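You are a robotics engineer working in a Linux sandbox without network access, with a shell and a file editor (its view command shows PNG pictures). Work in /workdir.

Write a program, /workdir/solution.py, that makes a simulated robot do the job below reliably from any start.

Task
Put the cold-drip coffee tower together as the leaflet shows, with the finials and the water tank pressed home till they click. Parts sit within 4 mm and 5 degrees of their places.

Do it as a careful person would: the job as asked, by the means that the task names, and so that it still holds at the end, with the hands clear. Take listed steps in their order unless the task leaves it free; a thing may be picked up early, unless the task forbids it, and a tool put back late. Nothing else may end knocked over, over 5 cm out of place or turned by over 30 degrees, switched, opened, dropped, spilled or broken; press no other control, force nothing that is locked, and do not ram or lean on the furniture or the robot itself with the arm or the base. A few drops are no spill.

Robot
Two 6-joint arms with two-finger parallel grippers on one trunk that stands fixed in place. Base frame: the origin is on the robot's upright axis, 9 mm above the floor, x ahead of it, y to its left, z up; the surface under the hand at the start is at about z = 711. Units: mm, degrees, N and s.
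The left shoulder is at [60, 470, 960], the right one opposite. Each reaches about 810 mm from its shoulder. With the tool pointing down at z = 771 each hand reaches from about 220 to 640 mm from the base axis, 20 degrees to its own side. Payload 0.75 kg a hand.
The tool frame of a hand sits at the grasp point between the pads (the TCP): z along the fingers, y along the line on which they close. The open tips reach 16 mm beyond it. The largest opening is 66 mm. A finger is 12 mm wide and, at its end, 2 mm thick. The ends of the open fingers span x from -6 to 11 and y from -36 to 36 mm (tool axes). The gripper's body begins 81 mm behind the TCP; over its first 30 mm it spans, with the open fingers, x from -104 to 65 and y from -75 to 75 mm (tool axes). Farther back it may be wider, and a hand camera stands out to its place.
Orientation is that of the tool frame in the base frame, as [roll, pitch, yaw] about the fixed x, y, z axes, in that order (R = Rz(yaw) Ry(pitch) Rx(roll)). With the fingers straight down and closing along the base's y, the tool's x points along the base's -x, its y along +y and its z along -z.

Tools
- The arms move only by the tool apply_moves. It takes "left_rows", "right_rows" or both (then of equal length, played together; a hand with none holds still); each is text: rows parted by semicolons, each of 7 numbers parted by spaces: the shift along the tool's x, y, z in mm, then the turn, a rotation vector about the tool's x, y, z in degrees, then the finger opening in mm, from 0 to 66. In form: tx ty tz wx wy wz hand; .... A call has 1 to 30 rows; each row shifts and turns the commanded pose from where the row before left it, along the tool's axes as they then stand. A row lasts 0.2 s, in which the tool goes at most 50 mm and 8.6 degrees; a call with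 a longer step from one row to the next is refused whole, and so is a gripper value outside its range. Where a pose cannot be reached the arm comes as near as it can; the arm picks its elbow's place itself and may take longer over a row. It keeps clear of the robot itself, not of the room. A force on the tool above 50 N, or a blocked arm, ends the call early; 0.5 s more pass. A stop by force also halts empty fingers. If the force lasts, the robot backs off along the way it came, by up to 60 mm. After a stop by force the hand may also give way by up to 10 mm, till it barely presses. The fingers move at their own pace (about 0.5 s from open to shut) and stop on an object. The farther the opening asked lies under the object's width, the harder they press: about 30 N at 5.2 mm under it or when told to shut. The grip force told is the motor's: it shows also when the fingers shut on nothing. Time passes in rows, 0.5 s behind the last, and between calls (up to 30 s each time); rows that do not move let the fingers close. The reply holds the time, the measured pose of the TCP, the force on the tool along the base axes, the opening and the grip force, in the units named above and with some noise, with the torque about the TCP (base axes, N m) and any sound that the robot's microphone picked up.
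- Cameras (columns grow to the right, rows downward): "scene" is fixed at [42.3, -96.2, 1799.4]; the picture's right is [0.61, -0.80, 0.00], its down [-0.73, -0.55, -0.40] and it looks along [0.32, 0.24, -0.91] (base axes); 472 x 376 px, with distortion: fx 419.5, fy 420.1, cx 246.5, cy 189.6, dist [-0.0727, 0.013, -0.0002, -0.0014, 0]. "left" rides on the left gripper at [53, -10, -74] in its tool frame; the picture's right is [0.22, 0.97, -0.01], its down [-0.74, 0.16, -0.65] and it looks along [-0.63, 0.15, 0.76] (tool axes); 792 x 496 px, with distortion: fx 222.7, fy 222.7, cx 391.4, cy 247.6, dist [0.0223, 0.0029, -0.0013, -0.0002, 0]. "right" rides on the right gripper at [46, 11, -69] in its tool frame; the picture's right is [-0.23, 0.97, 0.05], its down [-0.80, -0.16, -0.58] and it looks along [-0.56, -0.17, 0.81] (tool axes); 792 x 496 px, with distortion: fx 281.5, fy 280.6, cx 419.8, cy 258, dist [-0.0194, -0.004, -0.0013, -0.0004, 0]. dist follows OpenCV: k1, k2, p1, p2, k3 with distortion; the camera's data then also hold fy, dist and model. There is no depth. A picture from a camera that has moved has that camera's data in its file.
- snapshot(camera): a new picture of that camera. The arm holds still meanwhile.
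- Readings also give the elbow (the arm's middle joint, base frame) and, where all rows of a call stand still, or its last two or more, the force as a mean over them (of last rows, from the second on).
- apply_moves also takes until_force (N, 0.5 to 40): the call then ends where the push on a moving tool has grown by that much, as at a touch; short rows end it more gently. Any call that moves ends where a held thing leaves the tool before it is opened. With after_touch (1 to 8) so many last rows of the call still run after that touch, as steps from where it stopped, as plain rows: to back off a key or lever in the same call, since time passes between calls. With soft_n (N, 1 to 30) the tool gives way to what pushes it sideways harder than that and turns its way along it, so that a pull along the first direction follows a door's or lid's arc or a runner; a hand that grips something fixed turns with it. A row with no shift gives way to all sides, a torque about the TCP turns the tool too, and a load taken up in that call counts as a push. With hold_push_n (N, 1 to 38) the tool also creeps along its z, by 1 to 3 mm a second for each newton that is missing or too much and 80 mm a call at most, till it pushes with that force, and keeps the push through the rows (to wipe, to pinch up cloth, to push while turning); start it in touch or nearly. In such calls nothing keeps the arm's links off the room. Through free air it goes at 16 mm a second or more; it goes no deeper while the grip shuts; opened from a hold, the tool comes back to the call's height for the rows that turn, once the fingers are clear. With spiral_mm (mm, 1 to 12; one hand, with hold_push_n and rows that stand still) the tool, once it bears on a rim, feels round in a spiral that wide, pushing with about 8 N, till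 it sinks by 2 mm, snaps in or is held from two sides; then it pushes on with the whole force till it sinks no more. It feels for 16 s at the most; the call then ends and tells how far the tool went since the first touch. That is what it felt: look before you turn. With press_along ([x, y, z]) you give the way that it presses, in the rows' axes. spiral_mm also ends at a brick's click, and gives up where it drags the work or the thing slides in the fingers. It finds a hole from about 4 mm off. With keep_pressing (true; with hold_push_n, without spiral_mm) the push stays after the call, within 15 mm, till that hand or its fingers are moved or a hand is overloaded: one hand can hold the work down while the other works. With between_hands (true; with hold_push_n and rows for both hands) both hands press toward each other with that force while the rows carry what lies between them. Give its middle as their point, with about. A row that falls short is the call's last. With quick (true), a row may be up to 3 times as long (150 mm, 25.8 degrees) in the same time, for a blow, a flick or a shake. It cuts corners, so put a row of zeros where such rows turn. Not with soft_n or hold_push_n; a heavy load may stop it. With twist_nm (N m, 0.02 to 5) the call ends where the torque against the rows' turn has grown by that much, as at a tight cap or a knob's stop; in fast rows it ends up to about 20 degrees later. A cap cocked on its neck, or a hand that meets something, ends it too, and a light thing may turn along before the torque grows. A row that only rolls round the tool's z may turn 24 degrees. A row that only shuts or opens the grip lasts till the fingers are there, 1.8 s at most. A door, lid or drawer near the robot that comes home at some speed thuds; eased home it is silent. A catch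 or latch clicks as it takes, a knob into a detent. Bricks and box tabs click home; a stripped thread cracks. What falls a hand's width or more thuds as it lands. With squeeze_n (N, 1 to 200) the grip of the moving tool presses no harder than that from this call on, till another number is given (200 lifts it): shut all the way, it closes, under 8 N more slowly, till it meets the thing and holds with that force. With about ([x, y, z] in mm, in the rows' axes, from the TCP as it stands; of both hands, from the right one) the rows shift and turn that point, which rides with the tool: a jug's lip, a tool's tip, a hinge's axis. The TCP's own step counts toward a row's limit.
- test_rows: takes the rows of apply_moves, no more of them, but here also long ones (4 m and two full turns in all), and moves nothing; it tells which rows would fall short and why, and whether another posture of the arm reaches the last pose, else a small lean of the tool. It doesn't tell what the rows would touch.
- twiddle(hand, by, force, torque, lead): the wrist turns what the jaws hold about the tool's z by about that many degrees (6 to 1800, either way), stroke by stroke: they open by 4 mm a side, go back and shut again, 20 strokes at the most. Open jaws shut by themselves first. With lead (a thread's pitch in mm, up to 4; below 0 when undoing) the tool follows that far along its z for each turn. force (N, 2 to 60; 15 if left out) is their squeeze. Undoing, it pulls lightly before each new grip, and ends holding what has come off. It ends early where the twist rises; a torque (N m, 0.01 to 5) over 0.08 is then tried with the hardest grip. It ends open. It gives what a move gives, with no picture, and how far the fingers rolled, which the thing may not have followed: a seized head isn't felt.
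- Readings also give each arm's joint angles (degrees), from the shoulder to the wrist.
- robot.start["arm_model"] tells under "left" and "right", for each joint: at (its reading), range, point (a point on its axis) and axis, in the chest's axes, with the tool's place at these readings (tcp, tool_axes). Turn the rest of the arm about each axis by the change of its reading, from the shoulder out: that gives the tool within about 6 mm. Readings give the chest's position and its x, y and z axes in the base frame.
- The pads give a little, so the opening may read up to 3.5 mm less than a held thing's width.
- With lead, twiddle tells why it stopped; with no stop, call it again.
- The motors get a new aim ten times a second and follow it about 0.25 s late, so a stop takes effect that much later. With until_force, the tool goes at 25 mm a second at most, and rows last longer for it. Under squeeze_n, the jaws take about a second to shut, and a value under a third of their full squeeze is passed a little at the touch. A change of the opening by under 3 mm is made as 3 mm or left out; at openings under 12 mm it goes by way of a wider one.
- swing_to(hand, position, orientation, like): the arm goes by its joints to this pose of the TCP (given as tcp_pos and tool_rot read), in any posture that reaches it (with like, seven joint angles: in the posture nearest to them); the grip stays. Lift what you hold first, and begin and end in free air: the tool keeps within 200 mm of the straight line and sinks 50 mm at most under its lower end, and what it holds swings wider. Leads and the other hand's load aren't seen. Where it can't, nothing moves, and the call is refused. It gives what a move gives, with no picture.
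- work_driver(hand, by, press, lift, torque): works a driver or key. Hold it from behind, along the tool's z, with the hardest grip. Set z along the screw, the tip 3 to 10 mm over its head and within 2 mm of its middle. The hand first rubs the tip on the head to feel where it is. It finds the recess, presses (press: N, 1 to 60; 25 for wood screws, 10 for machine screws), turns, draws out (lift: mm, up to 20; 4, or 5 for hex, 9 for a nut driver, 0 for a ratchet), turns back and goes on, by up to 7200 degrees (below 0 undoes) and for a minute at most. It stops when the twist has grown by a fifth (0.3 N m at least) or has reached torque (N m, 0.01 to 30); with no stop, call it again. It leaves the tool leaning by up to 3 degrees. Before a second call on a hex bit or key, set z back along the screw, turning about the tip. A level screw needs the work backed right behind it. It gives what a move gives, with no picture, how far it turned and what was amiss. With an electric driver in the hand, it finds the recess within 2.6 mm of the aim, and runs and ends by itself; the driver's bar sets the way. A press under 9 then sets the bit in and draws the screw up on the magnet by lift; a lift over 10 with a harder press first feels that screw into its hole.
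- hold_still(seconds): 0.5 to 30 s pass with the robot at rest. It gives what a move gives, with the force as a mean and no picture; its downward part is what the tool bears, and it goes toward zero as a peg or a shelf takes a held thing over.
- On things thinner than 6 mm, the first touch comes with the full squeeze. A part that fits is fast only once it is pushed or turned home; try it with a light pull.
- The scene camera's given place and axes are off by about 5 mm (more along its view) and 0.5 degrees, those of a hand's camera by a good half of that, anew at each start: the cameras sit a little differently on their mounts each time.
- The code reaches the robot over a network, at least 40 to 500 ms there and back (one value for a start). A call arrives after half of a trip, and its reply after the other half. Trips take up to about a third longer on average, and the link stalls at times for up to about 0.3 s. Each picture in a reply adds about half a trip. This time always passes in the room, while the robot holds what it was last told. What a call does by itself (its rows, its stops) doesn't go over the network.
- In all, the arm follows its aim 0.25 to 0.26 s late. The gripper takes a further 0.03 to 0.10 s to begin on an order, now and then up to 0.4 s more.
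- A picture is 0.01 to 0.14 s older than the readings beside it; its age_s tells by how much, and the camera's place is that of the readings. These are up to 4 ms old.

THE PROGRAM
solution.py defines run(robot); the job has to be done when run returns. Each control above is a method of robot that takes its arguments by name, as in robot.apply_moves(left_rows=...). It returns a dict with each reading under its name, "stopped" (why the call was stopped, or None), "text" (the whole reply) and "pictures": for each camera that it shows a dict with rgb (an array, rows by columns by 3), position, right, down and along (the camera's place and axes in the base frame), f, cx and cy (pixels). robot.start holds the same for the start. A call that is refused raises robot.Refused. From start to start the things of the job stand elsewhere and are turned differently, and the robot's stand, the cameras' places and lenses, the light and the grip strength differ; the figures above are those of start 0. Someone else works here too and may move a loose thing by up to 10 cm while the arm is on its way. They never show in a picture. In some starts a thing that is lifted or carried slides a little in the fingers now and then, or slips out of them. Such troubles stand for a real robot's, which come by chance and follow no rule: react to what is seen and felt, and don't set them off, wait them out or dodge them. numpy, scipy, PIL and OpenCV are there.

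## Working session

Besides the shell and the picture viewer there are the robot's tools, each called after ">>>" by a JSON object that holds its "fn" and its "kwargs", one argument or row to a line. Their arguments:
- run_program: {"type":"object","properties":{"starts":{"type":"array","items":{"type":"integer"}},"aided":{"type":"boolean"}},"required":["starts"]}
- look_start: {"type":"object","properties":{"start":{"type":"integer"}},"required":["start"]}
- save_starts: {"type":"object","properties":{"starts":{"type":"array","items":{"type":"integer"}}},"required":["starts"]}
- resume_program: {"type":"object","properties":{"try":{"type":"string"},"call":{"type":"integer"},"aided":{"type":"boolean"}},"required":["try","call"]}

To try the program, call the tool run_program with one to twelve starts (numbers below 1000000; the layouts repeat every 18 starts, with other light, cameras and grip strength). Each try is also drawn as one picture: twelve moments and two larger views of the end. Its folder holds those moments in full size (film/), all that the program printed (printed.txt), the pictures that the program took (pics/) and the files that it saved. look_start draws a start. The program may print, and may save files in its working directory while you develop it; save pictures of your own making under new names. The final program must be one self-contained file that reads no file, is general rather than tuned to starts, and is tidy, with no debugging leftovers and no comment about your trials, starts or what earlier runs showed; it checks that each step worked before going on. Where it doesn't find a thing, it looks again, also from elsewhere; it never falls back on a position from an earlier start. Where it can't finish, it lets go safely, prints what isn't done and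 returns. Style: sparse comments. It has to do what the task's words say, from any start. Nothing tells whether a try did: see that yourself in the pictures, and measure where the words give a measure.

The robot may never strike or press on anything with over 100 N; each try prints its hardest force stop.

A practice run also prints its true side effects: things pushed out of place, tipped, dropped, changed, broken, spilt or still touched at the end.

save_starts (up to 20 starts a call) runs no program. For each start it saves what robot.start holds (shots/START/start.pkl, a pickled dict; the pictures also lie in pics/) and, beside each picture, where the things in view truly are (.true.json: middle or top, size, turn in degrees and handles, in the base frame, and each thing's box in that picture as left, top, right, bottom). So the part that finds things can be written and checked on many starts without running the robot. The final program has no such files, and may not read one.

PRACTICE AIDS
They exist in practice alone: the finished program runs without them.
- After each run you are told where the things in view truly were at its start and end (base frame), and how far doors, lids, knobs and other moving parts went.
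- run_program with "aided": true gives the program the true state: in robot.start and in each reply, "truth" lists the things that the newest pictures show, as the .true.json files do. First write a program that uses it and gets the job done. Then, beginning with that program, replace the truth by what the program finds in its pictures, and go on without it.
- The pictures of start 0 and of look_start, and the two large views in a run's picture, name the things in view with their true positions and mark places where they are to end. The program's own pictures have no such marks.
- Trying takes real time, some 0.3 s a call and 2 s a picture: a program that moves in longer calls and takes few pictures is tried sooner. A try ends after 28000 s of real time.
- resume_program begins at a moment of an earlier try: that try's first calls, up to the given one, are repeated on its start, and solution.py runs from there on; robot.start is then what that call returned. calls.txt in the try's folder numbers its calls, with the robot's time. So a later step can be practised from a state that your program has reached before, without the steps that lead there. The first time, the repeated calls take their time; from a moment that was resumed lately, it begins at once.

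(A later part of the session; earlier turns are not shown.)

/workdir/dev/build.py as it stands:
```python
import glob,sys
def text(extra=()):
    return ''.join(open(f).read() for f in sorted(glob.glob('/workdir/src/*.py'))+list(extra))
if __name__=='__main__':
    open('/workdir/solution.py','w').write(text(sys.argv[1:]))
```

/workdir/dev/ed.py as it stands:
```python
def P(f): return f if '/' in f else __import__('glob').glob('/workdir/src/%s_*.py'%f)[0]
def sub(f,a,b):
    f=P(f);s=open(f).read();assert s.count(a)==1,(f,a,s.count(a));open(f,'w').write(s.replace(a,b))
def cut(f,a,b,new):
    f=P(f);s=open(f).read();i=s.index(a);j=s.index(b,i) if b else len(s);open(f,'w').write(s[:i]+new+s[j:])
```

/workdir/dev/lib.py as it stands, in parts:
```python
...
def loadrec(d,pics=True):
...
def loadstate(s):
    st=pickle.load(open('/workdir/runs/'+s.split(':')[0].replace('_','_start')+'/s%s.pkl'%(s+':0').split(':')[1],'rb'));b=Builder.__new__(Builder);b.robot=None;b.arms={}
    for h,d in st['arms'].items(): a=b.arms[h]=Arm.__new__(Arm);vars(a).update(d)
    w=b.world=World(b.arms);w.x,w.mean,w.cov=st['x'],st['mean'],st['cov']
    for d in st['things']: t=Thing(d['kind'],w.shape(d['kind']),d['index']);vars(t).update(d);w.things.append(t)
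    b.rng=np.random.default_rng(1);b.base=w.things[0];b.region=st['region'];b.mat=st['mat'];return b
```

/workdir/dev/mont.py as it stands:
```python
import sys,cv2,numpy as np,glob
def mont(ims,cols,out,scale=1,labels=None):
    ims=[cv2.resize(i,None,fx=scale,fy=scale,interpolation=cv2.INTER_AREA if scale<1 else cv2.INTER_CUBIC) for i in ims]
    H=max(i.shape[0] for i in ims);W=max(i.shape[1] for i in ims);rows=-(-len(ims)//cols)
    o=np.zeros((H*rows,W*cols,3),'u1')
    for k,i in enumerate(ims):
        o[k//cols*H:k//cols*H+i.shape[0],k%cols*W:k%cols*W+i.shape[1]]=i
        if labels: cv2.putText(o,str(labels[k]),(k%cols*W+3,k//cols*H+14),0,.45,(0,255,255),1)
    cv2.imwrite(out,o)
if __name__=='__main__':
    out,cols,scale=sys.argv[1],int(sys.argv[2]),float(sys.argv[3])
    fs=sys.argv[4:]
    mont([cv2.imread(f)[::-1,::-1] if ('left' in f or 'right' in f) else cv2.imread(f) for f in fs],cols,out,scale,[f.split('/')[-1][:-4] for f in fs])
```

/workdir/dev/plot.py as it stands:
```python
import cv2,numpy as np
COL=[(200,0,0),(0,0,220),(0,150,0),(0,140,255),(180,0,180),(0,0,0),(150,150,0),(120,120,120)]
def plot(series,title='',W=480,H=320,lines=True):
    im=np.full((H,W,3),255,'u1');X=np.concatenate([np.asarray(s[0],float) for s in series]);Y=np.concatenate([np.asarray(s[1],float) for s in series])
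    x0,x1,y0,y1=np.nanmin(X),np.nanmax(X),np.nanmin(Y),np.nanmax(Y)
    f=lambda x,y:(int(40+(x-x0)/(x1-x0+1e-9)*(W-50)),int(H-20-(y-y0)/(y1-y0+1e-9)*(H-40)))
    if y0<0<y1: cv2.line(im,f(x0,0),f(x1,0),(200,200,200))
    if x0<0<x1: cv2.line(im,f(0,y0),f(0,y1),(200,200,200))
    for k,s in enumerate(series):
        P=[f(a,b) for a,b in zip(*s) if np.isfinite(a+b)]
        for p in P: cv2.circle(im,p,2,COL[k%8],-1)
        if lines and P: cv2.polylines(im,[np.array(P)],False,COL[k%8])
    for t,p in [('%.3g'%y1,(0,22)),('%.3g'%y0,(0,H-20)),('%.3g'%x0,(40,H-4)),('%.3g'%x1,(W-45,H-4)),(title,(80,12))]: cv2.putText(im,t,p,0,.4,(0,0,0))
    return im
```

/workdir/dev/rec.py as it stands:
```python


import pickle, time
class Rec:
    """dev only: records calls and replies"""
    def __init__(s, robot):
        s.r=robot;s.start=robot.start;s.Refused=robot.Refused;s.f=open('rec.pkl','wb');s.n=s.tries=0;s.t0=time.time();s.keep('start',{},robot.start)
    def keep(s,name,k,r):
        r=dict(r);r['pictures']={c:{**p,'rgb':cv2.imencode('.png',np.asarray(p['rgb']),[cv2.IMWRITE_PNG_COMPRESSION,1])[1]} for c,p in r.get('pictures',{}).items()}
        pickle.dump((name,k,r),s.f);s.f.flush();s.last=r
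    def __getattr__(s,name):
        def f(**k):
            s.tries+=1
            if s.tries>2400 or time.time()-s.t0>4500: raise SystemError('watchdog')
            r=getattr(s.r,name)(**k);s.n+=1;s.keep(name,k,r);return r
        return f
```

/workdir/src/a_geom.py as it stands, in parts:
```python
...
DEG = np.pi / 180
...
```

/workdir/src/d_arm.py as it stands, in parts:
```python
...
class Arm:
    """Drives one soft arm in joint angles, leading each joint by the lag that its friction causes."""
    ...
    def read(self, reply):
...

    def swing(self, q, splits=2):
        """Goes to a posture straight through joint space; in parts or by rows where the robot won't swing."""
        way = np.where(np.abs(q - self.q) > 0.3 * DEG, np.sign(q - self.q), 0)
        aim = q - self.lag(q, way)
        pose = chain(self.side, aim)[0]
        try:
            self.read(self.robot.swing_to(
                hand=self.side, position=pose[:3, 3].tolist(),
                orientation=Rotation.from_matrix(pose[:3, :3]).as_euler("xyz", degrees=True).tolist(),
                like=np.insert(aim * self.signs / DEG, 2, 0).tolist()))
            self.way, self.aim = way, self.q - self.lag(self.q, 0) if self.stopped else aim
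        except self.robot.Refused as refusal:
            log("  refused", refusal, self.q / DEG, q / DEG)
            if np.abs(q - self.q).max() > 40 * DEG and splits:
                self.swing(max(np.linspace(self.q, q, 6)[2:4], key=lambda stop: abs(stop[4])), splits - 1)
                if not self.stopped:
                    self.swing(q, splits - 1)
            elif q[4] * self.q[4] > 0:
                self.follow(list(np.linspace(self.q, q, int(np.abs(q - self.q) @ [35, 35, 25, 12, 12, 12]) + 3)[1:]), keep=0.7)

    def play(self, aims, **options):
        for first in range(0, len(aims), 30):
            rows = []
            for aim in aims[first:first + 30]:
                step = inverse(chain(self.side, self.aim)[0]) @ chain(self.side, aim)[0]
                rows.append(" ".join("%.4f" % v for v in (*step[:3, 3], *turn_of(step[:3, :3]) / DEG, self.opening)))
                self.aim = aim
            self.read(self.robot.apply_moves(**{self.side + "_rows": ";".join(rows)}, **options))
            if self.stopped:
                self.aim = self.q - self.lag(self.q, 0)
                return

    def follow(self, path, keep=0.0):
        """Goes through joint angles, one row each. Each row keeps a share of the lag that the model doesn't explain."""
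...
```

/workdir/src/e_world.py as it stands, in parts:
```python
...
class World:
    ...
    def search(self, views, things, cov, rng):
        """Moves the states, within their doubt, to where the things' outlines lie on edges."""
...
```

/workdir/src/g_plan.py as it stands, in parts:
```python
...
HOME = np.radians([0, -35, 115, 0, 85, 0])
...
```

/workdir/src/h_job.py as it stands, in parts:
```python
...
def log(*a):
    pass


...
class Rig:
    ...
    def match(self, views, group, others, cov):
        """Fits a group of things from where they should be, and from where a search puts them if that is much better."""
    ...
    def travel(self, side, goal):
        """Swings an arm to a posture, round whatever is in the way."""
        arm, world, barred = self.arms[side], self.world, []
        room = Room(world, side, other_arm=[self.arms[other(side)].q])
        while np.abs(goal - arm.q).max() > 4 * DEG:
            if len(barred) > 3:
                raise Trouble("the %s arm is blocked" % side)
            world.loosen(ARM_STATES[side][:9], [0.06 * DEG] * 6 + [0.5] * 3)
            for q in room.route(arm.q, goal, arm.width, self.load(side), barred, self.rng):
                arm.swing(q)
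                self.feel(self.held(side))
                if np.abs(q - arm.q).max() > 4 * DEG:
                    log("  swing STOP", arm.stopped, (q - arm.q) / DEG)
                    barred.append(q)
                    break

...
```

>>> {"fn": "run_program", "kwargs": {
  "starts": [18,21,22,23,24,25,27,28],
  "aided": true
}}

```text
start 18: the program ran to its end; ended at 1851 s after 1128 calls; force stops 0; side effects: none; picture: runs/021_start18/film.png
truly, at the start (base frame, mm): tower base middle [432.0, 189.0, 724.0], turned -33.0 degrees; cork coaster middle [533.0, -153.0, 717.0], turned 105.0 degrees; coffee beaker middle [329.0, 564.0, 750.0], turned -92.0 degrees; long tower post middle [543.0, 441.0, 802.0], turned -97.0 degrees; short tower post middle [433.0, 365.0, 781.0], turned -102.0 degrees; long tower post middle [536.0, 385.0, 802.0], turned -97.0 degrees; short tower post middle [440.0, 417.0, 781.0], turned -80.0 degrees; long tower post middle [529.0, 330.0, 802.0], turned -97.0 degrees; short tower post middle [472.0, 438.0, 781.0], turned -99.0 degrees; filter shelf middle [428.0, -44.0, 716.0], turned 164.0 degrees; valve shelf middle [253.0, -10.0, 716.0], turned -93.0 degrees; grounds cup middle [283.0, 443.0, 746.0], turned 50.0 degrees; steel sieve middle [256.0, 300.0, 734.0], turned 68.0 degrees; drip spreader middle [311.0, -159.0, 720.0], turned 86.0 degrees; drip valve middle [484.0, 625.0, 737.0], turned 171.0 degrees; tank lid middle [417.0, -304.0, 726.0], turned -33.0 degrees
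truly, at the end (base frame, mm): tower base middle [432.0, 189.0, 724.0], turned -33.0 degrees; cork coaster middle [432.0, 190.0, 741.0], turned 146.0 degrees; coffee beaker middle [433.0, 190.0, 786.0], turned -50.0 degrees; long tower post middle [366.0, 193.0, 799.0], turned -41.0 degrees; long tower post middle [469.0, 245.0, 799.0], turned 140.0 degrees; short tower post middle [469.0, 245.0, 917.0], turned -173.0 degrees; short tower post middle [366.0, 193.0, 917.0], turned -75.0 degrees; filter shelf middle [416.0, 190.0, 853.0], turned 87.0 degrees; valve shelf middle [442.0, 203.0, 958.0], turned -33.0 degrees; grounds cup middle [433.0, 189.0, 874.0], turned 123.0 degrees; drip valve middle [433.0, 189.0, 961.0], turned 153.0 degrees; tank lid middle [433.0, 188.0, 1072.0], turned 143.0 degrees; brass finial middle [366.0, 193.0, 973.0], turned -97.0 degrees; brass finial middle [469.0, 245.0, 973.0], turned 116.0 degrees; water tank middle [433.0, 189.0, 1018.0], turned -51.0 degrees; bird perch middle [332.0, -702.0, 752.0], turned -7.0 degrees
[] cpu 183 mem 302

start 21: the program ran to its end; ended at 1010 s after 709 calls; force stops 0; side effects: none; picture: runs/021_start21/film.png
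truly, at the start (base frame, mm): tower base middle [347.0, 1.0, 723.0], turned -151.0 degrees; cork coaster middle [360.0, -335.0, 716.0], turned 19.0 degrees; coffee beaker middle [273.0, 275.0, 747.0], turned -26.0 degrees; long tower post middle [502.0, 263.0, 797.0], turned -95.0 degrees; short tower post middle [403.0, 165.0, 777.0], turned -95.0 degrees; long tower post middle [497.0, 210.0, 797.0], turned -95.0 degrees; short tower post middle [398.0, 228.0, 777.0], turned -105.0 degrees; long tower post middle [493.0, 157.0, 797.0], turned -95.0 degrees; short tower post middle [422.0, 258.0, 777.0], turned -98.0 degrees; filter shelf middle [228.0, -188.0, 715.0], turned -87.0 degrees; valve shelf middle [403.0, -213.0, 715.0], turned -109.0 degrees; grounds cup middle [556.0, 129.0, 744.0], turned 151.0 degrees; steel sieve middle [284.0, 377.0, 732.0], turned -37.0 degrees; drip spreader middle [209.0, -396.0, 719.0], turned 21.0 degrees; drip valve middle [473.0, 405.0, 724.0], turned -29.0 degrees; tank lid middle [455.0, -316.0, 725.0], turned 56.0 degrees
truly, at the end (base frame, mm): tower base middle [347.0, 1.0, 723.0], turned -151.0 degrees; cork coaster middle [346.0, 1.0, 739.0], turned 154.0 degrees; coffee beaker middle [346.0, 0.0, 782.0], turned -101.0 degrees; long tower post middle [283.0, 2.0, 794.0], turned -154.0 degrees; short tower post middle [378.0, -54.0, 906.0], turned -155.0 degrees; long tower post middle [379.0, 56.0, 794.0], turned -156.0 degrees; short tower post middle [379.0, 56.0, 906.0], turned 179.0 degrees; long tower post middle [378.0, -54.0, 794.0], turned 175.0 degrees; short tower post middle [443.0, 74.0, 721.0], turned 77.0 degrees; filter shelf middle [355.0, -13.0, 845.0], turned -151.0 degrees; valve shelf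 middle [403.0, -213.0, 715.0], turned -109.0 degrees; grounds cup middle [348.0, 1.0, 865.0], turned 120.0 degrees; drip spreader middle [348.0, 2.0, 902.0], turned -70.0 degrees; drip valve middle [473.0, 405.0, 724.0], turned -29.0 degrees; tank lid middle [455.0, -316.0, 725.0], turned 56.0 degrees; brass finial middle [505.0, -411.0, 719.0], turned 134.0 degrees
11 the short post does not go into its place
['a short post is not in place', 'a valve shelf is not in place'] cpu 139 mem 311

start 22: the program ran to its end; ended at 1499 s after 1209 calls; force stops 0; side effects: none; picture: runs/021_start22/film.png
truly, at the start (base frame, mm): tower base middle [401.0, 112.0, 741.0], turned 79.0 degrees; cork coaster middle [210.0, -237.0, 734.0], turned -117.0 degrees; coffee beaker middle [229.0, 483.0, 765.0], turned -19.0 degrees; long tower post middle [505.0, 374.0, 814.0], turned -95.0 degrees; short tower post middle [406.0, 277.0, 794.0], turned -95.0 degrees; long tower post middle [500.0, 321.0, 814.0], turned -95.0 degrees; short tower post middle [411.0, 345.0, 794.0], turned -112.0 degrees; long tower post middle [495.0, 268.0, 814.0], turned -95.0 degrees; short tower post middle [419.0, 395.0, 794.0], turned -101.0 degrees; filter shelf middle [257.0, -53.0, 733.0], turned -18.0 degrees; valve shelf middle [399.0, -98.0, 733.0], turned 37.0 degrees; grounds cup middle [331.0, 364.0, 762.0], turned 139.0 degrees; steel sieve middle [261.0, 175.0, 750.0], turned -15.0 degrees; drip spreader middle [381.0, -267.0, 737.0], turned -115.0 degrees; drip valve middle [456.0, 588.0, 753.0], turned 56.0 degrees; tank lid middle [638.0, -222.0, 742.0], turned -147.0 degrees
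truly, at the end (base frame, mm): tower base middle [401.0, 112.0, 741.0], turned 79.0 degrees; cork coaster middle [401.0, 112.0, 757.0], turned 112.0 degrees; coffee beaker middle [402.0, 112.0, 799.0], turned -166.0 degrees; long tower post middle [339.0, 123.0, 812.0], turned -134.0 degrees; short tower post middle [422.0, 52.0, 924.0], turned -160.0 degrees; long tower post middle [442.0, 160.0, 812.0], turned 164.0 degrees; short tower post middle [442.0, 160.0, 924.0], turned 162.0 degrees; long tower post middle [422.0, 52.0, 812.0], turned 179.0 degrees; short tower post middle [339.0, 124.0, 924.0], turned 141.0 degrees; filter shelf middle [386.0, 115.0, 862.0], turned 79.0 degrees; valve shelf middle [386.0, 114.0, 962.0], turned -101.0 degrees; grounds cup middle [402.0, 111.0, 883.0], turned 69.0 degrees; drip valve middle [402.0, 111.0, 965.0], turned 90.0 degrees; tank lid middle [638.0, -222.0, 742.0], turned -147.0 degrees; brass finial middle [339.0, 124.0, 977.0], turned 32.0 degrees; brass finial middle [422.0, 52.0, 977.0], turned -174.0 degrees
17 the tank does not go into its place
['a tank is not in place', 'a lid is not in place'] cpu 212 mem 278

start 23: the program ran to its end; ended at 1447 s after 1159 calls; force stops 1, the hardest at 50 N; side effects: none; picture: runs/021_start23/film.png
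truly, at the start (base frame, mm): tower base middle [409.0, 161.0, 731.0], turned -103.0 degrees; cork coaster middle [225.0, -208.0, 724.0], turned -156.0 degrees; coffee beaker middle [624.0, 577.0, 757.0], turned -126.0 degrees; long tower post middle [561.0, 432.0, 809.0], turned -101.0 degrees; short tower post middle [452.0, 338.0, 788.0], turned -101.0 degrees; long tower post middle [550.0, 377.0, 809.0], turned -101.0 degrees; short tower post middle [473.0, 403.0, 788.0], turned -110.0 degrees; long tower post middle [540.0, 321.0, 809.0], turned -101.0 degrees; short tower post middle [483.0, 439.0, 788.0], turned -101.0 degrees; filter shelf middle [446.0, -38.0, 723.0], turned 104.0 degrees; valve shelf middle [254.0, -26.0, 723.0], turned -128.0 degrees; grounds cup middle [355.0, 314.0, 753.0], turned 61.0 degrees; steel sieve middle [269.0, 164.0, 741.0], turned -135.0 degrees; drip spreader middle [351.0, -161.0, 727.0], turned -83.0 degrees; drip valve middle [291.0, 416.0, 744.0], turned 121.0 degrees; tank lid middle [575.0, -184.0, 733.0], turned -42.0 degrees
truly, at the end (base frame, mm): tower base middle [409.0, 162.0, 731.0], turned -103.0 degrees; cork coaster middle [409.0, 161.0, 748.0], turned 10.0 degrees; coffee beaker middle [409.0, 160.0, 793.0], turned -139.0 degrees; long tower post middle [390.0, 227.0, 807.0], turned 156.0 degrees; short tower post middle [475.0, 144.0, 925.0], turned -171.0 degrees; long tower post middle [364.0, 113.0, 807.0], turned -140.0 degrees; short tower post middle [364.0, 111.0, 925.0], turned 166.0 degrees; long tower post middle [475.0, 147.0, 807.0], turned -159.0 degrees; short tower post middle [390.0, 230.0, 926.0], turned 173.0 degrees; filter shelf middle [425.0, 159.0, 860.0], turned -103.0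 degrees; valve shelf middle [427.0, 153.0, 973.0], turned -104.0 degrees; grounds cup middle [410.0, 163.0, 882.0], turned 138.0 degrees; drip spreader middle [410.0, 163.0, 920.0], turned -96.0 degrees; drip valve middle [291.0, 416.0, 744.0], turned 121.0 degrees; tank lid middle [575.0, -184.0, 733.0], turned -42.0 degrees; brass finial middle [268.0, -248.0, 727.0], turned -178.0 degrees
13 the finial does not go into its place
['a finial is not in place', 'a finial is not in place'] cpu 183 mem 277

start 24: the program ran to its end; ended at 1124 s after 948 calls; force stops 0; side effects: none; picture: runs/021_start24/film.png
truly, at the start (base frame, mm): tower base middle [426.0, 65.0, 732.0], turned -36.0 degrees; cork coaster middle [275.0, -459.0, 725.0], turned -52.0 degrees; coffee beaker middle [337.0, 491.0, 757.0], turned 20.0 degrees; long tower post middle [476.0, 315.0, 809.0], turned -85.0 degrees; short tower post middle [384.0, 203.0, 788.0], turned -77.0 degrees; long tower post middle [481.0, 260.0, 809.0], turned -85.0 degrees; short tower post middle [398.0, 239.0, 788.0], turned -94.0 degrees; long tower post middle [485.0, 204.0, 809.0], turned -85.0 degrees; short tower post middle [387.0, 292.0, 788.0], turned -94.0 degrees; filter shelf middle [444.0, -137.0, 724.0], turned -99.0 degrees; valve shelf middle [276.0, -152.0, 724.0], turned -80.0 degrees; grounds cup middle [296.0, 326.0, 754.0], turned -18.0 degrees; steel sieve middle [296.0, 398.0, 742.0], turned 176.0 degrees; drip spreader middle [281.0, -307.0, 727.0], turned -119.0 degrees; drip valve middle [223.0, 206.0, 744.0], turned -6.0 degrees; tank lid middle [504.0, -283.0, 733.0], turned -24.0 degrees
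truly, at the end (base frame, mm): tower base middle [426.0, 65.0, 732.0], turned -36.0 degrees; cork coaster middle [425.0, 64.0, 748.0], turned -148.0 degrees; coffee beaker middle [426.0, 62.0, 793.0], turned -151.0 degrees; long tower post middle [360.0, 73.0, 807.0], turned -31.0 degrees; short tower post middle [453.0, 4.0, 924.0], turned -144.0 degrees; long tower post middle [465.0, 119.0, 807.0], turned 180.0 degrees; short tower post middle [466.0, 119.0, 924.0], turned -160.0 degrees; long tower post middle [453.0, 4.0, 807.0], turned -179.0 degrees; short tower post middle [360.0, 72.0, 924.0], turned 170.0 degrees; filter shelf middle [432.0, 50.0, 860.0], turned -156.0 degrees; valve shelf middle [436.0, 79.0, 965.0], turned -36.0 degrees; grounds cup middle [425.0, 65.0, 881.0], turned 36.0 degrees; drip spreader middle [425.0, 65.0, 919.0], turned 161.0 degrees; drip valve middle [426.0, 65.0, 968.0], turned 93.0 degrees; tank lid middle [426.0, 66.0, 1079.0], turned 1.0 degrees; brass finial middle [453.0, 4.0, 980.0], turned 148.0 degrees
[] cpu 136 mem 295

start 25: the program ran to its end; ended at 1097 s after 940 calls; force stops 0; side effects: none; picture: runs/021_start25/film.png
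truly, at the start (base frame, mm): tower base middle [476.0, 20.0, 728.0], turned 170.0 degrees; cork coaster middle [454.0, -423.0, 721.0], turned -170.0 degrees; coffee beaker middle [237.0, 214.0, 753.0], turned -78.0 degrees; long tower post middle [448.0, 266.0, 804.0], turned -81.0 degrees; short tower post middle [368.0, 134.0, 783.0], turned -87.0 degrees; long tower post middle [457.0, 212.0, 804.0], turned -81.0 degrees; short tower post middle [369.0, 174.0, 783.0], turned -78.0 degrees; long tower post middle [465.0, 159.0, 804.0], turned -81.0 degrees; short tower post middle [348.0, 260.0, 783.0], turned -84.0 degrees; filter shelf middle [255.0, -230.0, 720.0], turned 162.0 degrees; valve shelf middle [441.0, -208.0, 720.0], turned 27.0 degrees; grounds cup middle [507.0, 317.0, 750.0], turned 155.0 degrees; steel sieve middle [611.0, -309.0, 738.0], turned -94.0 degrees; drip spreader middle [321.0, -415.0, 724.0], turned 94.0 degrees; drip valve middle [255.0, 412.0, 740.0], turned -137.0 degrees; tank lid middle [275.0, 6.0, 730.0], turned 18.0 degrees
truly, at the end (base frame, mm): tower base middle [476.0, 21.0, 728.0], turned 170.0 degrees; cork coaster middle [476.0, 20.0, 744.0], turned -44.0 degrees; coffee beaker middle [476.0, 19.0, 788.0], turned 47.0 degrees; long tower post middle [426.0, 62.0, 801.0], turned -60.0 degrees; short tower post middle [465.0, -43.0, 916.0], turned -171.0 degrees; long tower post middle [537.0, 43.0, 801.0], turned -165.0 degrees; short tower post middle [537.0, 43.0, 916.0], turned -148.0 degrees; long tower post middle [465.0, -43.0, 801.0], turned -165.0 degrees; short tower post middle [426.0, 62.0, 916.0], turned -19.0 degrees; filter shelf middle [464.0, 31.0, 853.0], turned 50.0 degrees; valve shelf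 middle [464.0, 30.0, 955.0], turned 50.0 degrees; grounds cup middle [477.0, 21.0, 874.0], turned 175.0 degrees; drip spreader middle [477.0, 21.0, 911.0], turned -124.0 degrees; drip valve middle [477.0, 20.0, 959.0], turned -41.0 degrees; tank lid middle [476.0, 20.0, 1067.0], turned 69.0 degrees; brass finial middle [465.0, -43.0, 971.0], turned -136.0 degrees
[] cpu 152 mem 328

start 27: the program crashed; ended at 160 s after 116 calls; force stops 0; side effects: cd finial2 is still touched; picture: runs/021_start27/film.png
truly, at the start (base frame, mm): tower base middle [403.0, 14.0, 723.0], turned -87.0 degrees; cork coaster middle [321.0, -321.0, 717.0], turned -84.0 degrees; coffee beaker middle [553.0, 361.0, 746.0], turned -157.0 degrees; long tower post middle [490.0, 291.0, 791.0], turned -85.0 degrees; short tower post middle [417.0, 176.0, 773.0], turned -78.0 degrees; long tower post middle [494.0, 242.0, 791.0], turned -85.0 degrees; short tower post middle [402.0, 246.0, 773.0], turned -76.0 degrees; long tower post middle [498.0, 193.0, 791.0], turned -85.0 degrees; short tower post middle [400.0, 284.0, 773.0], turned -85.0 degrees; filter shelf middle [425.0, -176.0, 716.0], turned -105.0 degrees; valve shelf middle [279.0, -191.0, 716.0], turned -86.0 degrees; grounds cup middle [284.0, 266.0, 743.0], turned -98.0 degrees; steel sieve middle [359.0, 485.0, 732.0], turned -178.0 degrees; drip spreader middle [336.0, -401.0, 720.0], turned -4.0 degrees; drip valve middle [316.0, 181.0, 734.0], turned -174.0 degrees; tank lid middle [477.0, -372.0, 725.0], turned -135.0 degrees
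truly, at the end (base frame, mm): tower base middle [403.0, 14.0, 723.0], turned -87.0 degrees; cork coaster middle [321.0, -321.0, 717.0], turned -84.0 degrees; coffee beaker middle [553.0, 361.0, 746.0], turned -157.0 degrees; long tower post middle [490.0, 291.0, 791.0], turned -85.0 degrees; short tower post middle [417.0, 176.0, 773.0], turned -78.0 degrees; long tower post middle [494.0, 242.0, 791.0], turned -85.0 degrees; short tower post middle [402.0, 246.0, 773.0], turned -76.0 degrees; long tower post middle [498.0, 193.0, 791.0], turned -85.0 degrees; short tower post middle [400.0, 284.0, 773.0], turned -85.0 degrees; filter shelf middle [425.0, -176.0, 716.0], turned -105.0 degrees; valve shelf middle [279.0, -191.0, 716.0], turned -86.0 degrees; grounds cup middle [284.0, 266.0, 743.0], turned -98.0 degrees; steel sieve middle [359.0, 485.0, 732.0], turned -178.0 degrees; drip spreader middle [336.0, -401.0, 720.0], turned -4.0 degrees; drip valve middle [316.0, 181.0, 734.0], turned -174.0 degrees; tank lid middle [477.0, -372.0, 725.0], turned -135.0 degrees
Traceback (most recent call last):
  File "solution.py", line 2067, in run
    else: b=Builder(robot);b.survey();b.clear_site();first=0;save(b,0)
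                                      ~~~~~~~~~~~~^^
  File "solution.py", line 1894, in clear_site
    self.move(thing, None)
    ~~~~~~~~~^^^^^^^^^^^^^
  File "solution.py", line 1865, in move
    self.place(thing, option.stations[-1], seat if spot is None else Seat(None, spot, 0))
    ~~~~~~~~~~^^^^^^^^^^^^^^^^^^^^^^^^^^^^^^^^^^^^^^^^^^^^^^^^^^^^^^^^^^^^^^^^^^^^^^^^^^^
  File "solution.py", line 1826, in place
    self.travel(side, world.joints(side, station.above, station.q))
    ~~~~~~~~~~~^^^^^^^^^^^^^^^^^^^^^^^^^^^^^^^^^^^^^^^^^^^^^^^^^^^^
  File "solution.py", line 1616, in travel
    raise Trouble("the %s arm is blocked" % side)
<run_path>.Trouble: the left arm is blocked

start 28: the program ran to its end; ended at 1029 s after 736 calls; force stops 0; side effects: none; picture: runs/021_start28/film.png
truly, at the start (base frame, mm): tower base middle [322.0, 41.0, 737.0], turned -108.0 degrees; cork coaster middle [214.0, -389.0, 731.0], turned -49.0 degrees; coffee beaker middle [300.0, 367.0, 760.0], turned 161.0 degrees; long tower post middle [482.0, 275.0, 807.0], turned -92.0 degrees; short tower post middle [396.0, 192.0, 788.0], turned -88.0 degrees; long tower post middle [481.0, 224.0, 807.0], turned -92.0 degrees; short tower post middle [399.0, 243.0, 788.0], turned -96.0 degrees; long tower post middle [479.0, 174.0, 807.0], turned -92.0 degrees; short tower post middle [392.0, 277.0, 788.0], turned -92.0 degrees; filter shelf middle [403.0, -156.0, 730.0], turned -104.0 degrees; valve shelf middle [242.0, -152.0, 730.0], turned -64.0 degrees; grounds cup middle [626.0, 268.0, 757.0], turned 106.0 degrees; steel sieve middle [537.0, -58.0, 746.0], turned 126.0 degrees; drip spreader middle [476.0, -420.0, 733.0], turned 19.0 degrees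; drip valve middle [294.0, 236.0, 748.0], turned 131.0 degrees; tank lid middle [362.0, -438.0, 738.0], turned 124.0 degrees
truly, at the end (base frame, mm): tower base middle [322.0, 41.0, 737.0], turned -108.0 degrees; cork coaster middle [322.0, 42.0, 752.0], turned -127.0 degrees; coffee beaker middle [323.0, 41.0, 793.0], turned -141.0 degrees; long tower post middle [310.0, 100.0, 805.0], turned -123.0 degrees; short tower post middle [380.0, 23.0, 911.0], turned -151.0 degrees; long tower post middle [278.0, 1.0, 805.0], turned 145.0 degrees; short tower post middle [278.0, 1.0, 911.0], turned 141.0 degrees; long tower post middle [379.0, 23.0, 805.0], turned -169.0 degrees; short tower post middle [441.0, 248.0, 734.0], turned 0.0 degrees; filter shelf middle [336.0, 37.0, 853.0], turned -108.0 degrees; valve shelf middle [242.0, -152.0, 730.0], turned -64.0 degrees; grounds cup middle [322.0, 41.0, 872.0], turned 72.0 degrees; tank lid middle [362.0, -438.0, 738.0], turned 124.0 degrees; brass finial middle [513.0, -290.0, 733.0], turned -23.0 degrees; brass finial middle [541.0, -189.0, 733.0], turned -173.0 degrees; brass finial middle [300.0, -285.0, 733.0], turned 50.0 degrees
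11 the short post does not go into its place
['a short post is not in place', 'a valve shelf is not in place'] cpu 140 mem 287
```

```bash
cd /workdir/dev && cat > ev.py <<'E'
"""ev.py 021 : unusual events of each try"""
import sys,glob,re
for d in sorted(sum((glob.glob('/workdir/runs/'+a.replace('_','_start')+('' if '_' in a else '_*')) for a in sys.argv[1:]),[])):
    out=[];cur=''
    for l in open(d+'/log.txt'):
        m=re.match(r'(\d+)/\d+ +(.*)',l)
        if not m: continue
        n,t=m[1],m[2];e=None
        k=re.match(r'([A-Z ]+) (left|right) lean',t)
        if k: cur=k[1].lower().replace(' post','').replace(' shelf','S')
        if t.startswith('LOST'): e='LOST '+re.match(r'LOST (.*?) \[',t)[1]+('*' if re.search(r'\] (left|right)',t) else '')
        elif re.match(r'at [1-9]',t): e='peck '+cur
        elif t.startswith('TROUBLE'): e='T:'+t[8:].replace('the ','')[:26]
        elif t.startswith('refused'): e='ref'
        elif t.startswith('swing STOP'): e='STOP'
        elif t.startswith('refound'): e='refound'
        elif 'limit' in t: e='FORCE'
        elif t.endswith('True'): e='short'
        if e:
            if out and out[-1][1]==e: out[-1][2]+=1
            else: out.append([n,e,1])
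    print(d.split('/')[-1].replace('start',''),' | '.join('%s %s%s'%(n,e,'x%d'%c if c>1 else '') for n,e,c in out[:14]),'...'*(len(out)>14))
E
python3 ev.py 021
```

```text
021_18 366 LOST cup* | 632 LOST valve shelf* | 838 LOST finial | 933 LOST tank | 1019 refx6 | 1020 STOP | 1021 refx2 
021_21 119 LOST beaker | 207 peck long | 252 ref | 563 LOST short post* | 591 T:no hand can bring short po | 591 LOST short post | 620 T:no hand can bring short po | 620 LOST short post | 627 T:no hand can bring short po | 627 LOST short post | 631 T:no hand can bring short po | 631 LOST short post | 635 T:no hand can bring short po | 635 LOST short post ...
021_22 94 ref | 117 peck coasterx2 | 252 peck long | 524 LOST tank | 695 LOST valve shelf* | 960 ref | 1066 T:no hand can bring tank to  | 1066 LOST tank | 1156 T:no hand can bring tank to  | 1156 LOST tank | 1170 T:no hand can bring tank to  | 1170 LOST tank | 1182 T:no hand can bring tank to  | 1182 LOST tank ...
021_23 432 LOST sieve* | 503 refx2 | 504 STOP | 504 refx2 | 711 LOST finial* | 759 peck finialx7 | 807 STOPx2 | 834 LOST finial | 866 LOST base | 910 peck finialx7 | 961 ref | 1009 peck finialx14 | 1138 T:finial does not go into it 
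021_24 920 ref 
021_25 269 STOP | 307 peck filterS 
021_27 90 refx4 | 91 STOP | 91 refx7 | 91 STOP | 91 refx7 | 91 STOP | 91 refx7 | 91 STOP 
021_28 512 LOST short post* | 537 T:no hand can bring short po | 537 LOST short post | 559 T:no hand can bring short po | 559 LOST short post | 581 T:no hand can bring short po | 581 LOST short post | 603 T:no hand can bring short po | 603 LOST short post | 625 T:no hand can bring short po | 625 LOST short post | 647 T:no hand can bring short po | 647 LOST short post | 669 T:no hand can bring short po ...
```

```bash
cd /workdir/runs && grep -v -E "^\S+ +(inch|near|searched|obs)" 021_start27/log.txt | head -16 | cut -c1-170; grep -h -E "refused|STOP" 021_start{18,21,22,23,24,25}/log.txt | sed 's/it found no way there; nothing moved/NW/' | cut -c1-170
```

```text
76/96 missing [] scale 0.9399709401706468 table 712.3954435880795
76/96 FINIAL left lean 30  cost 9.4
81/134     glide [ 0.4 -0.7  0.2 -0.3  0.1 -0.1] [-3.7  2.7  2.7] 
88/142   grip 15.6 of 16.9 [ 0.3 -0.6  1.1 -0.   0.3 -0.1]
89/145     glide [-0.3  0.6 -2.8  0.3  0.1  0. ] [ 3.  -3.5 -3.1] 
90/145   in hand [ 0.4  0.3  1.1 -0.3  0.2  0. ]
90/145   RELAY [305.  340.  712.4] 1.0
90/145   refused it found no way there; nothing moved [-42.2  53.9  62.5 -15.3  34.2  26.1] [ -7.  -35.  115.   93.6 -29.5 -31.8]
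91/149   refused it found no way there; nothing moved [-28.1  18.6  83.3  26.4   8.9   4.4] [ -7.  -35.  115.   93.6 -29.5 -31.8]
91/149   refused it found no way there; nothing moved [-28.1  18.6  83.3  26.4   8.9   4.4] [-15.5 -13.6 102.3  66.7 -14.1 -17.3]
91/149   refused it found no way there; nothing moved [-28.1  18.6  83.3  26.4   8.9   4.4] [ -7.  -35.  115.   93.6 -29.5 -31.8]
91/149   swing STOP False [ 21.1 -53.6  31.7  67.1 -38.4 -36.2]
91/149   refused it found no way there; nothing moved [-28.1  18.6  83.3  26.4   8.9   4.4] [ -7.  -12.5 143.5 137.7 -46.6 -84.8]
91/149   refused it found no way there; nothing moved [-28.1  18.6  83.3  26.4   8.9   4.4] [-15.4  -0.1 119.4  93.2 -24.4 -49.1]
91/149   refused it found no way there; nothing moved [-28.1  18.6  83.3  26.4   8.9   4.4] [-20.5   7.4 105.   66.5 -11.  -27.7]
91/149   refused it found no way there; nothing moved [-28.1  18.6  83.3  26.4   8.9   4.4] [-15.4  -0.1 119.4  93.2 -24.4 -49.1]
1019/1679   refused NW [ -8.5  16.2 134.5  32.5  35.6 112.2] [-20.9 -35.  115.   73.7 -45.8 -59.9]
1019/1679   refused NW [ -8.5  16.2 134.5  32.5  35.6 112.2] [-15.9 -14.5 122.8  57.2 -13.3   8.9]
1020/1683   refused NW [-11.3   4.1 130.   42.2  16.1  70.9] [-15.9 -14.5 122.8  57.2 -13.3   8.9]
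1020/1683   refused NW [-11.3   4.1 130.   42.2  16.1  70.9] [-20.9 -35.  115.   73.7 -45.8 -59.9]
1020/1683   refused NW [-11.3   4.1 130.   42.2  16.1  70.9] [-17.1 -19.4 121.   61.1 -21.   -7.6]
1020/1683   refused NW [-11.3   4.1 130.   42.2  16.1  70.9] [-20.9 -35.  115.   73.7 -45.8 -59.9]
1020/1683   swing STOP False [  -9.6  -39.1  -15.    31.5  -62.  -130.9]
1021/1687   refused NW [-11.4 -34.7 115.2  40.7  16.2  72.5] [-20.9  -3.6 123.4  73.7 -45.8 -59.9]
1021/1687   refused NW [-11.4 -34.7 115.2  40.7  16.2  72.5] [-17.1 -16.1 120.1  60.5 -21.   -7. ]
252/358   refused NW [ 34.8  22.8 126.2 -73.9 -33.4  37.4] [  0. -35. 115.   0.  85.   0.]
94/129   refused NW [  34.4    2.1  105.    27.8   97.5 -139.3] [ 66.2  55.   59.2 -36.4  34.6  49.8]
960/1172   refused NW [ 28.1   6.4 124.4  16.3  84.4  15. ] [ 50.   36.3  38.2  18.2  70.4 143.9]
503/637   refused NW [ 32.3  26.8 133.2 -59.4 -37.9  24.9] [61.4 20.4 85.1 -0.1 24.   1.9]
504/639   refused NW [ 43.8  24.4 114.  -36.6 -13.3  16.5] [61.4 20.4 85.1 -0.1 24.   1.9]
504/639   swing STOP False [ 17.6  -4.  -28.9  36.5  37.3 -14.6]
504/639   refused NW [ 43.8  24.4 114.  -36.6 -13.3  16.5] [61.4 33.  47.2 -0.3 49.3  2.1]
504/639   refused NW [ 43.8  24.4 114.  -36.6 -13.3  16.5] [ 54.4  29.5  73.9 -14.8  24.3   7.9]
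807/997   swing STOP stopped (right hand): the arm was blocked; the commanded pose is now the measured one [  0.1 -14.    0.   -1.9   0.9   2.2]
808/999   swing STOP stopped (right hand): the force on the tool passed its limit at 50 N (the readings are from after the stop); the commanded pose is now the measured o
961/1195   refused NW [-20.1  26.4  70.7 -50.8  80.7 -89. ] [-58.5  33.7  42.7 -23.8  66.4  32.8]
920/1092   refused NW [ 18.9  30.5 125.7 -17.  -25.9   8.4] [55.4  4.  76.2 -0.9 50.5  1.4]
269/329   swing STOP False [ -0.1  -0.1   0.3  12.6   0.5 -12.4]
```

```bash
cd /workdir/dev && export OMP_NUM_THREADS=1 OPENBLAS_NUM_THREADS=1 && cat > t4.py <<'E'
exec(open("/workdir/dev/lib.py").read())
np.set_printoptions(precision=0)
for d in sorted(glob.glob('../runs/02[01]_*')):
    R=loadrec(d,False);last=R[0][2]
    for i,(n,k,r) in enumerate(R):
        if n=='swing_to':
            h=k['hand'];sg=np.array([-1,1,1,-1,1,-1]) if h=='left' else 1
            a,b,c=(np.delete(x,2)*sg for x in (last[h+'_joint angles'],r[h+'_joint angles'],k['like']))
            if min(a[4],b[4],c[4])<0: print(d[-2:],i,h[0],a,b,'OFF' if np.abs(b-c).max()>4 else '','%.1f'%(r['time_s']-last['time_s']),r[h+'_grip_width'])
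        if 'time_s' in r and 'left_force' in r: last=r
print(R[5][2]['text'][-300:] if R[5][0]=='swing_to' else R[3][2]['text'][:200])
E
python3 t4.py
```

```text
18 173 r [ -0. -35. 115.   0.  85.  -0.] [60. 40. 94. -7. -8. -2.]  3.1 66.0
18 192 r [60. 40. 94. -8. -8. -1.] [ -0. -35. 115.   0.  85.  -0.]  5.9 66.0
18 209 r [ -0. -35. 115.   0.  85.  -0.] [ 56.  37. 104.  -3. -15.  -5.]  3.4 66.0
18 233 r [ 56.  37. 104.  -4. -15.  -5.] [  0. -35. 115.  -0.  85.  -0.]  5.8 66.0
18 803 r [ 72.  42.  42. -33.  50.  34.] [  13.   11.  121. -106.  -39.   65.]  3.1 65.7
18 804 r [  13.   11.  121. -106.  -39.   65.] [ 12.  37. 111. -86. -38.  39.]  1.7 65.7
18 818 r [ 13.  37. 111. -84. -38.  38.] [ 13.  28. 112. -96. -37.  52.]  4.7 17.7
18 819 r [ 13.  28. 112. -96. -37.  52.] [ 51.  41. 108. -76. -34.  37.]  1.9 17.7
18 833 r [ 51.  40. 107. -80. -31.  41.] [  0. -35.  95.  -0.  70.  -0.]  5.2 65.7
18 1022 l [-11. -35. 115.  41.  16.  72.] [-15. -23. 118.  51.  -5.  26.]  2.7 60.8
18 1023 l [-15. -23. 118.  51.  -5.  26.] [-17. -16. 120.  60. -20.  -6.]  1.6 60.8
18 1024 l [-17. -16. 120.  60. -20.  -6.] [-21.  -4. 123.  74. -46. -60.]  1.8 59.2
18 1055 l [-19.  -6. 126.  74. -48. -59.] [ -0. -35. 115.   0.  85.   0.]  7.4 66.0
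21 179 r [  0. -35. 115.  -0.  85.  -0.] [ 29.  23. 135. -62. -37.  23.]  3.5 66.1
21 215 r [ 29.  23. 135. -63. -37.  24.] [  0. -35. 115.  -0.  85.   0.]  5.5 66.1
21 230 r [  0. -35. 115.  -0.  85.   0.] [ 35.  23. 126. -74. -33.  37.]  3.6 66.1
21 253 r [ 35.  23. 126. -74. -34.  37.] [ 14. -12. 120. -29.  37.  14.]  4.4 66.1
22 185 r [  0. -35. 115.  -0.  85.   0.] [ 53.  25. 125.  -6. -23.  -3.]  3.2 65.9
22 216 r [ 53.  25. 125.  -6. -23.  -3.] [  0. -35. 115.   0.  85.   0.]  5.1 65.9
22 277 r [  0. -35. 115.  -0.  85.   0.] [ 48.  32. 110. -77. -30.  43.]  3.3 65.9
22 300 r [ 48.  32. 110. -77. -30.  43.] [  0. -35. 115.  -0.  85.   0.]  4.3 65.9
23 189 r [  0. -35. 115.   0.  85.   0.] [ 60.  35. 102.  -7. -10.   8.]  2.8 66.0
23 207 r [ 60.  35. 102.  -8. -10.   9.] [  0. -35. 115.   0.  85.  -0.]  4.5 66.0
23 264 r [ -0. -35. 115.   0.  85.  -0.] [ 46.  34. 109. -75. -29.  51.]  3.3 66.0
23 287 r [ 46.  34. 109. -75. -29.  51.] [  0. -35. 116.  -0.  85.   0.]  4.5 66.0
23 487 r [60. 17. 95.  4. 15. -2.] [ 32.  27. 133. -59. -37.  25.]  2.1 66.0
23 504 r [ 32.  27. 133. -60. -38.  25.] [ 44.  24. 114. -37. -13.  17.]  2.1 64.1
23 505 r [ 44.  24. 114. -37. -13.  17.] [ 50.  28.  90. -24.   9.  12.]  1.9 64.1
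23 885 r [ 79.  16.  96. -19.  45.  45.] [ 39.  -1. 142. -73. -27.  52.]  3.5 65.6
23 886 r [ 39.  -1. 142. -73. -27.  52.] [ 39.  45.  96. -73. -28.  52.]  1.8 65.6
23 889 r [ 39.  45.  96. -73. -28.  52.] [  0. -35. 115.   0.  85.   0.]  7.8 65.6
24 139 r [  0. -35. 115.   0.  85.   0.] [ 53.  26. 119.  -6. -16.   4.]  3.0 66.0
24 157 r [ 53.  26. 119.  -5. -16.   3.] [  0. -35. 115.   0.  85.   0.]  4.7 66.0
24 174 r [  0. -35. 115.   0.  85.  -0.] [ 48.  25. 126.  -4. -23.   2.]  3.2 66.0
24 199 r [ 48.  25. 126.  -4. -23.   2.] [ -0. -35. 115.   0.  85.  -0.]  4.6 66.0
24 259 r [ -0. -35. 115.   0.  85.  -0.] [ 43.  29. 116. -70. -30.  41.]  3.3 66.0
24 284 r [ 43.  29. 117. -70. -30.  41.] [  31.   36.   72.   29.   84. -116.]  3.2 66.0
24 908 r [ 53. -11. 111.   5.  30.  -6.] [ 19.  30. 126. -18. -26.   9.]  1.9 66.0
24 921 r [ 19.  30. 126. -17. -26.   8.] [41. 15. 96. -7. 20.  4.]  2.4 15.6
25 131 r [  0. -35. 115.  -0.  85.   0.] [ 46.  27. 121.  -7. -19.   3.]  3.1 65.9
25 149 r [ 46.  27. 121.  -7. -19.   3.] [  0. -35. 115.   0.  85.  -0.]  4.7 65.9
25 166 r [  0. -35. 115.   0.  85.  -0.] [ 30.  34. 114. -63. -30.  34.]  3.1 65.9
25 189 r [ 30.  34. 114. -63. -30.  34.] [  0. -35. 116.  -0.  85.  -0.]  4.5 65.9
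25 245 r [  0. -35. 115.   0.  85.  -0.] [ 52.  29. 121.  -7. -21.   3.]  3.1 65.9
25 269 r [ 52.  29. 121.  -7. -21.   3.] [ 52.  10. 117.  62.   3. -66.] OFF 2.6 65.9
25 658 r [ 18.   3. 113.  33.  18. -42.] [ 18.  36. 120. -21. -26.   9.]  1.9 65.9
25 672 r [ 18.  36. 120. -20. -26.   9.] [ 54.  -0.  87. -32.  53.  43.]  2.9 17.6
25 705 r [ 54.  46.  40. -34.  52.  43.] [ 16. -35. 115.   1. -27.  -1.]  2.6 65.9
25 706 r [ 16. -35. 115.   1. -27.  -1.] [ 17.  22. 145.   3. -27.  -3.]  1.9 65.9
25 719 r [ 16.  23. 145.   2. -27.  -2.] [ 52.  -7.  88.  10.  63. -17.]  3.1 18.0
time_s: 5.6
left_tcp_pos: [338.6, 470.5, 955.4]
left_tool_rot: [179.9, -15.0, -179.9]
left_force: [-5.2, -0.1, -1.8]
left_torque: [0.04, 0.11, -0.02]
left_grip_width: 65.9
left_grip_force: 0.1
left_jo
```

```bash
cd /workdir && python3 - <<'E'
exec(open('/workdir/dev/ed.py').read())
cut('d','            if np.abs(q - self.q).max() > 40 * DEG and splits:','    def play','''            self.follow(list(np.linspace(self.q, q, int(np.abs(q - self.q) @ [30, 30, 20, 10, 10, 8]) + 3)[1:]), keep=0.7)

''')
sub('d','''    def swing(self, q, splits=2):
        """Goes to a posture straight through joint space; in parts or by rows where the robot won't swing."""''','''    def swing(self, q):
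        """Goes to a posture straight through joint space; by rows where the robot won't swing."""''')
E
cat > dev/e4.py <<'E'

def run(robot):
    np.set_printoptions(precision=0,suppress=True,linewidth=200)
    robot=Rec(robot);a=Arm(robot,'left');Arm(robot,'right').swing(HOME);a.swing(HOME);f=open('log.txt','w')
    for q in ([-28.1,-10,83.3,26.4,8.9,4.4],[-7,-35,115,93.6,-29.5,-31.8],[-8.5,-20,120,32.5,35.6,112.2],[-20.9,-35,115,73.7,-45.8,-59.9],[0,-35,115,0,85,0],[-7,-22.5,123.5,137.7,-46.6,-84.8],[0,-35,115,0,85,0],[-20,-10,110,-59.4,-37.9,24.9],[-30,-10,85.1,0,24,2],[-20,-20,100,-93,-74,98],[0,-35,115,0,85,0]):
        q=np.radians(q);t=robot.last['time_s']
        a.follow(list(np.linspace(a.q,q,int(np.abs(q-a.q)@[30,30,20,10,10,8])+3)[1:]),keep=.7)
        print(q/DEG,(a.q-q)/DEG,a.stopped,'%.1f'%(robot.last['time_s']-t),file=f,flush=True)
        if np.abs(a.q-q).max()>.1: a.swing(q)
E
python3 dev/build.py dev/rec.py dev/e4.py
```

```text
(no output)
```

>>> {"fn": "run_program", "kwargs": {
  "starts": [8],
  "aided": true
}}

```text
start 8: the program ran to its end; ended at 162 s after 31 calls; force stops 0; side effects: none; picture: runs/022_start8/film.png
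truly, at the start (base frame, mm): tower base middle [337.0, -19.0, 726.0], turned -101.0 degrees; cork coaster middle [468.0, -399.0, 720.0], turned -109.0 degrees; coffee beaker middle [281.0, 181.0, 750.0], turned -166.0 degrees; long tower post middle [459.0, 248.0, 798.0], turned -84.0 degrees; short tower post middle [381.0, 135.0, 779.0], turned -84.0 degrees; long tower post middle [464.0, 197.0, 798.0], turned -84.0 degrees; short tower post middle [367.0, 173.0, 779.0], turned -87.0 degrees; long tower post middle [470.0, 145.0, 798.0], turned -84.0 degrees; short tower post middle [361.0, 225.0, 779.0], turned -85.0 degrees; filter shelf middle [456.0, -239.0, 719.0], turned -65.0 degrees; valve shelf middle [315.0, -287.0, 719.0], turned 114.0 degrees; grounds cup middle [389.0, 411.0, 747.0], turned -74.0 degrees; steel sieve middle [563.0, -354.0, 735.0], turned -24.0 degrees; drip spreader middle [383.0, -477.0, 722.0], turned 51.0 degrees; drip valve middle [674.0, 271.0, 738.0], turned 79.0 degrees; tank lid middle [531.0, 55.0, 728.0], turned -146.0 degrees
truly, at the end (base frame, mm): tower base middle [337.0, -19.0, 726.0], turned -101.0 degrees; cork coaster middle [468.0, -399.0, 720.0], turned -109.0 degrees; coffee beaker middle [281.0, 181.0, 750.0], turned -166.0 degrees; long tower post middle [459.0, 248.0, 798.0], turned -84.0 degrees; short tower post middle [381.0, 135.0, 779.0], turned -84.0 degrees; long tower post middle [464.0, 197.0, 798.0], turned -84.0 degrees; short tower post middle [367.0, 173.0, 779.0], turned -87.0 degrees; long tower post middle [470.0, 145.0, 798.0], turned -84.0 degrees; short tower post middle [361.0, 225.0, 779.0], turned -85.0 degrees; filter shelf middle [456.0, -239.0, 719.0], turned -65.0 degrees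; valve shelf middle [315.0, -287.0, 719.0], turned 114.0 degrees; grounds cup middle [389.0, 411.0, 747.0], turned -74.0 degrees; steel sieve middle [563.0, -354.0, 735.0], turned -24.0 degrees; drip spreader middle [383.0, -477.0, 722.0], turned 51.0 degrees; drip valve middle [674.0, 271.0, 738.0], turned 79.0 degrees; tank lid middle [531.0, 55.0, 728.0], turned -146.0 degrees
```

```bash
cd /workdir/runs; cat 022_start8/log.txt; sed -n '/saved 12/,/saved 13/p' 021_start23/log.txt | tail -32 | cut -c1-130
```

```text
[-28. -10.  83.  26.   9.   4.] [ 0.  0.  0.  1.  0. -1.] False 13.3
[ -7. -35. 115.  94. -30. -32.] [ 0.  0.  0. -1. -0.  1.] False 14.1
[ -8. -20. 120.  32.  36. 112.] [-0.  0. -0. -0.  0.  0.] False 12.2
[-21. -35. 115.  74. -46. -60.] [-0.  0.  0.  0.  0.  0.] False 14.7
[  0. -35. 115.   0.  85.   0.] [-0. -0. -0.  0. -0. -0.] False 12.9
[ -7. -22. 124. 138. -47. -85.] [ 0.  0. -0.  0. -0.  0.] False 16.9
[  0. -35. 115.   0.  85.   0.] [ 0.  0.  0. -0. -0.  0.] False 16.9
[-20. -10. 110. -59. -38.  25.] [ 0.  0.  0. -0. -0.  0.] False 14.5
[-30. -10.  85.   0.  24.   2.] [ 0.  0.  0.  0. -0. -0.] False 9.4
[-20. -20. 100. -93. -74.  98.] [-0.  0. -0. -0. -0.  0.] False 14.9
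[  0. -35. 115.   0.  85.   0.] [-0.  0. -0.  0. -0.  0.] False 18.7
661/830    near
662/832       inch [ 0.4 -0.6 -8.4] step 6.0 owed 0.1 [ 0.7 -0.3  1. ] 
663/833       inch [ 0.6  0.1 -3.7] step 4.2 owed -0.4 [-1.6  4.8  1.4] 
664/834       inch [ 0.2  0.9 -1.4] step 2.2 owed -0.1 [-2.5  4.4  1.7] 
665/835       inch [ 0.5 -0.1 -0.2] step 1.7 owed 0.5 [-0.4 -0.5  1.7] 
666/836   grip 38.6 of 36.2 [-0.4  0.5  0.3 -0.2 -0.3  0.1]
667/838     glide [-0.7  0.4 -2.4  0.5  0.1 -0.3] [-0.2 -0.5 -2.9] 
668/838   obs valve shelf 1.18 tower 1.00 
668/838   in hand [ 1.1  1.  -0.2 -0.1 -0.3  1.8]
675/838   obs valve shelf 1.10 tower 1.07 
675/838   in hand [ 1.1  0.9 -0.3 -0.3 -0.1  1.9]
676/849     glide [ 0.7  0.6  1.2 -0.  -0.1  0. ] [ 5.1 -3.6  0.8] 
678/849   obs valve shelf 1.10 tower 1.08 
678/849   in hand [ 1.1  0.9 -0.3 -0.2 -0.1  1.9]
679/851       inch [-0.7 -0.6 -9.4] step 2.5 owed -1.4 [ 5.1 -3.8 -0.4] 
680/852       inch [ 1.  -0.3 -5.5] step 2.5 owed -1.3 [ 3.2 -2.6 -0.4] 
681/853       inch [ 0.2  0.4 -3.8] step 2.5 owed 0.8 [ 0.3 -0.3  1.6] 
682/854       inch [-0.   0.4 -2.6] step 2.2 owed 1.5 [ 0.  -0.6  1. ] 
683/855       inch [-0.1 -0.4  0.1] step 2.2 owed 0.6 [ 0.1 -0.6  0.1] 
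684/856       inch [  0.5  -0.6 -13.3] step 6.0 owed -0.2 [ 0.3 -0.3  0.9] 
685/857       inch [-0.4 -0.1 -8.1] step 6.0 owed 0.8 [-0.1 -0.7  0.6] 
686/858       inch [-0.2 -0.3 -3.1] step 4.1 owed -0.4 [-0.8 -0.4  0.5] 
687/859       inch [-0.1 -0.3 -1.5] step 2.2 owed 0.6 [ 0.7 -0.5  1.3] 
688/860       inch [-0.3 -0.3 -0.6] step 1.8 owed 1.3 [-0.1 -0.6  1.1] 
688/860   at 0 [ 0.3  0.3  0.6 -0.1 -0.2 -0.2]
690/860   obs valve shelf 1.08 tower 1.07 
690/860   in hand [ 1.2  0.9 -0.2 -0.2 -0.1  2. ]
690/860   seen at [ 0.2  0.1  0.4 -0.1 -0.3 -0.4]
692/865     glide [ 0.1 -0.1 -0.1 -0.1 -0.1 -0. ] [-3.4  2.7 -2. ] 
695/865   obs valve shelf 1.33 tower 1.05 
695/865   end [ 0.1 -0.  -0.3  0.1 -0.  -0.4]
695/865 saved 13
```

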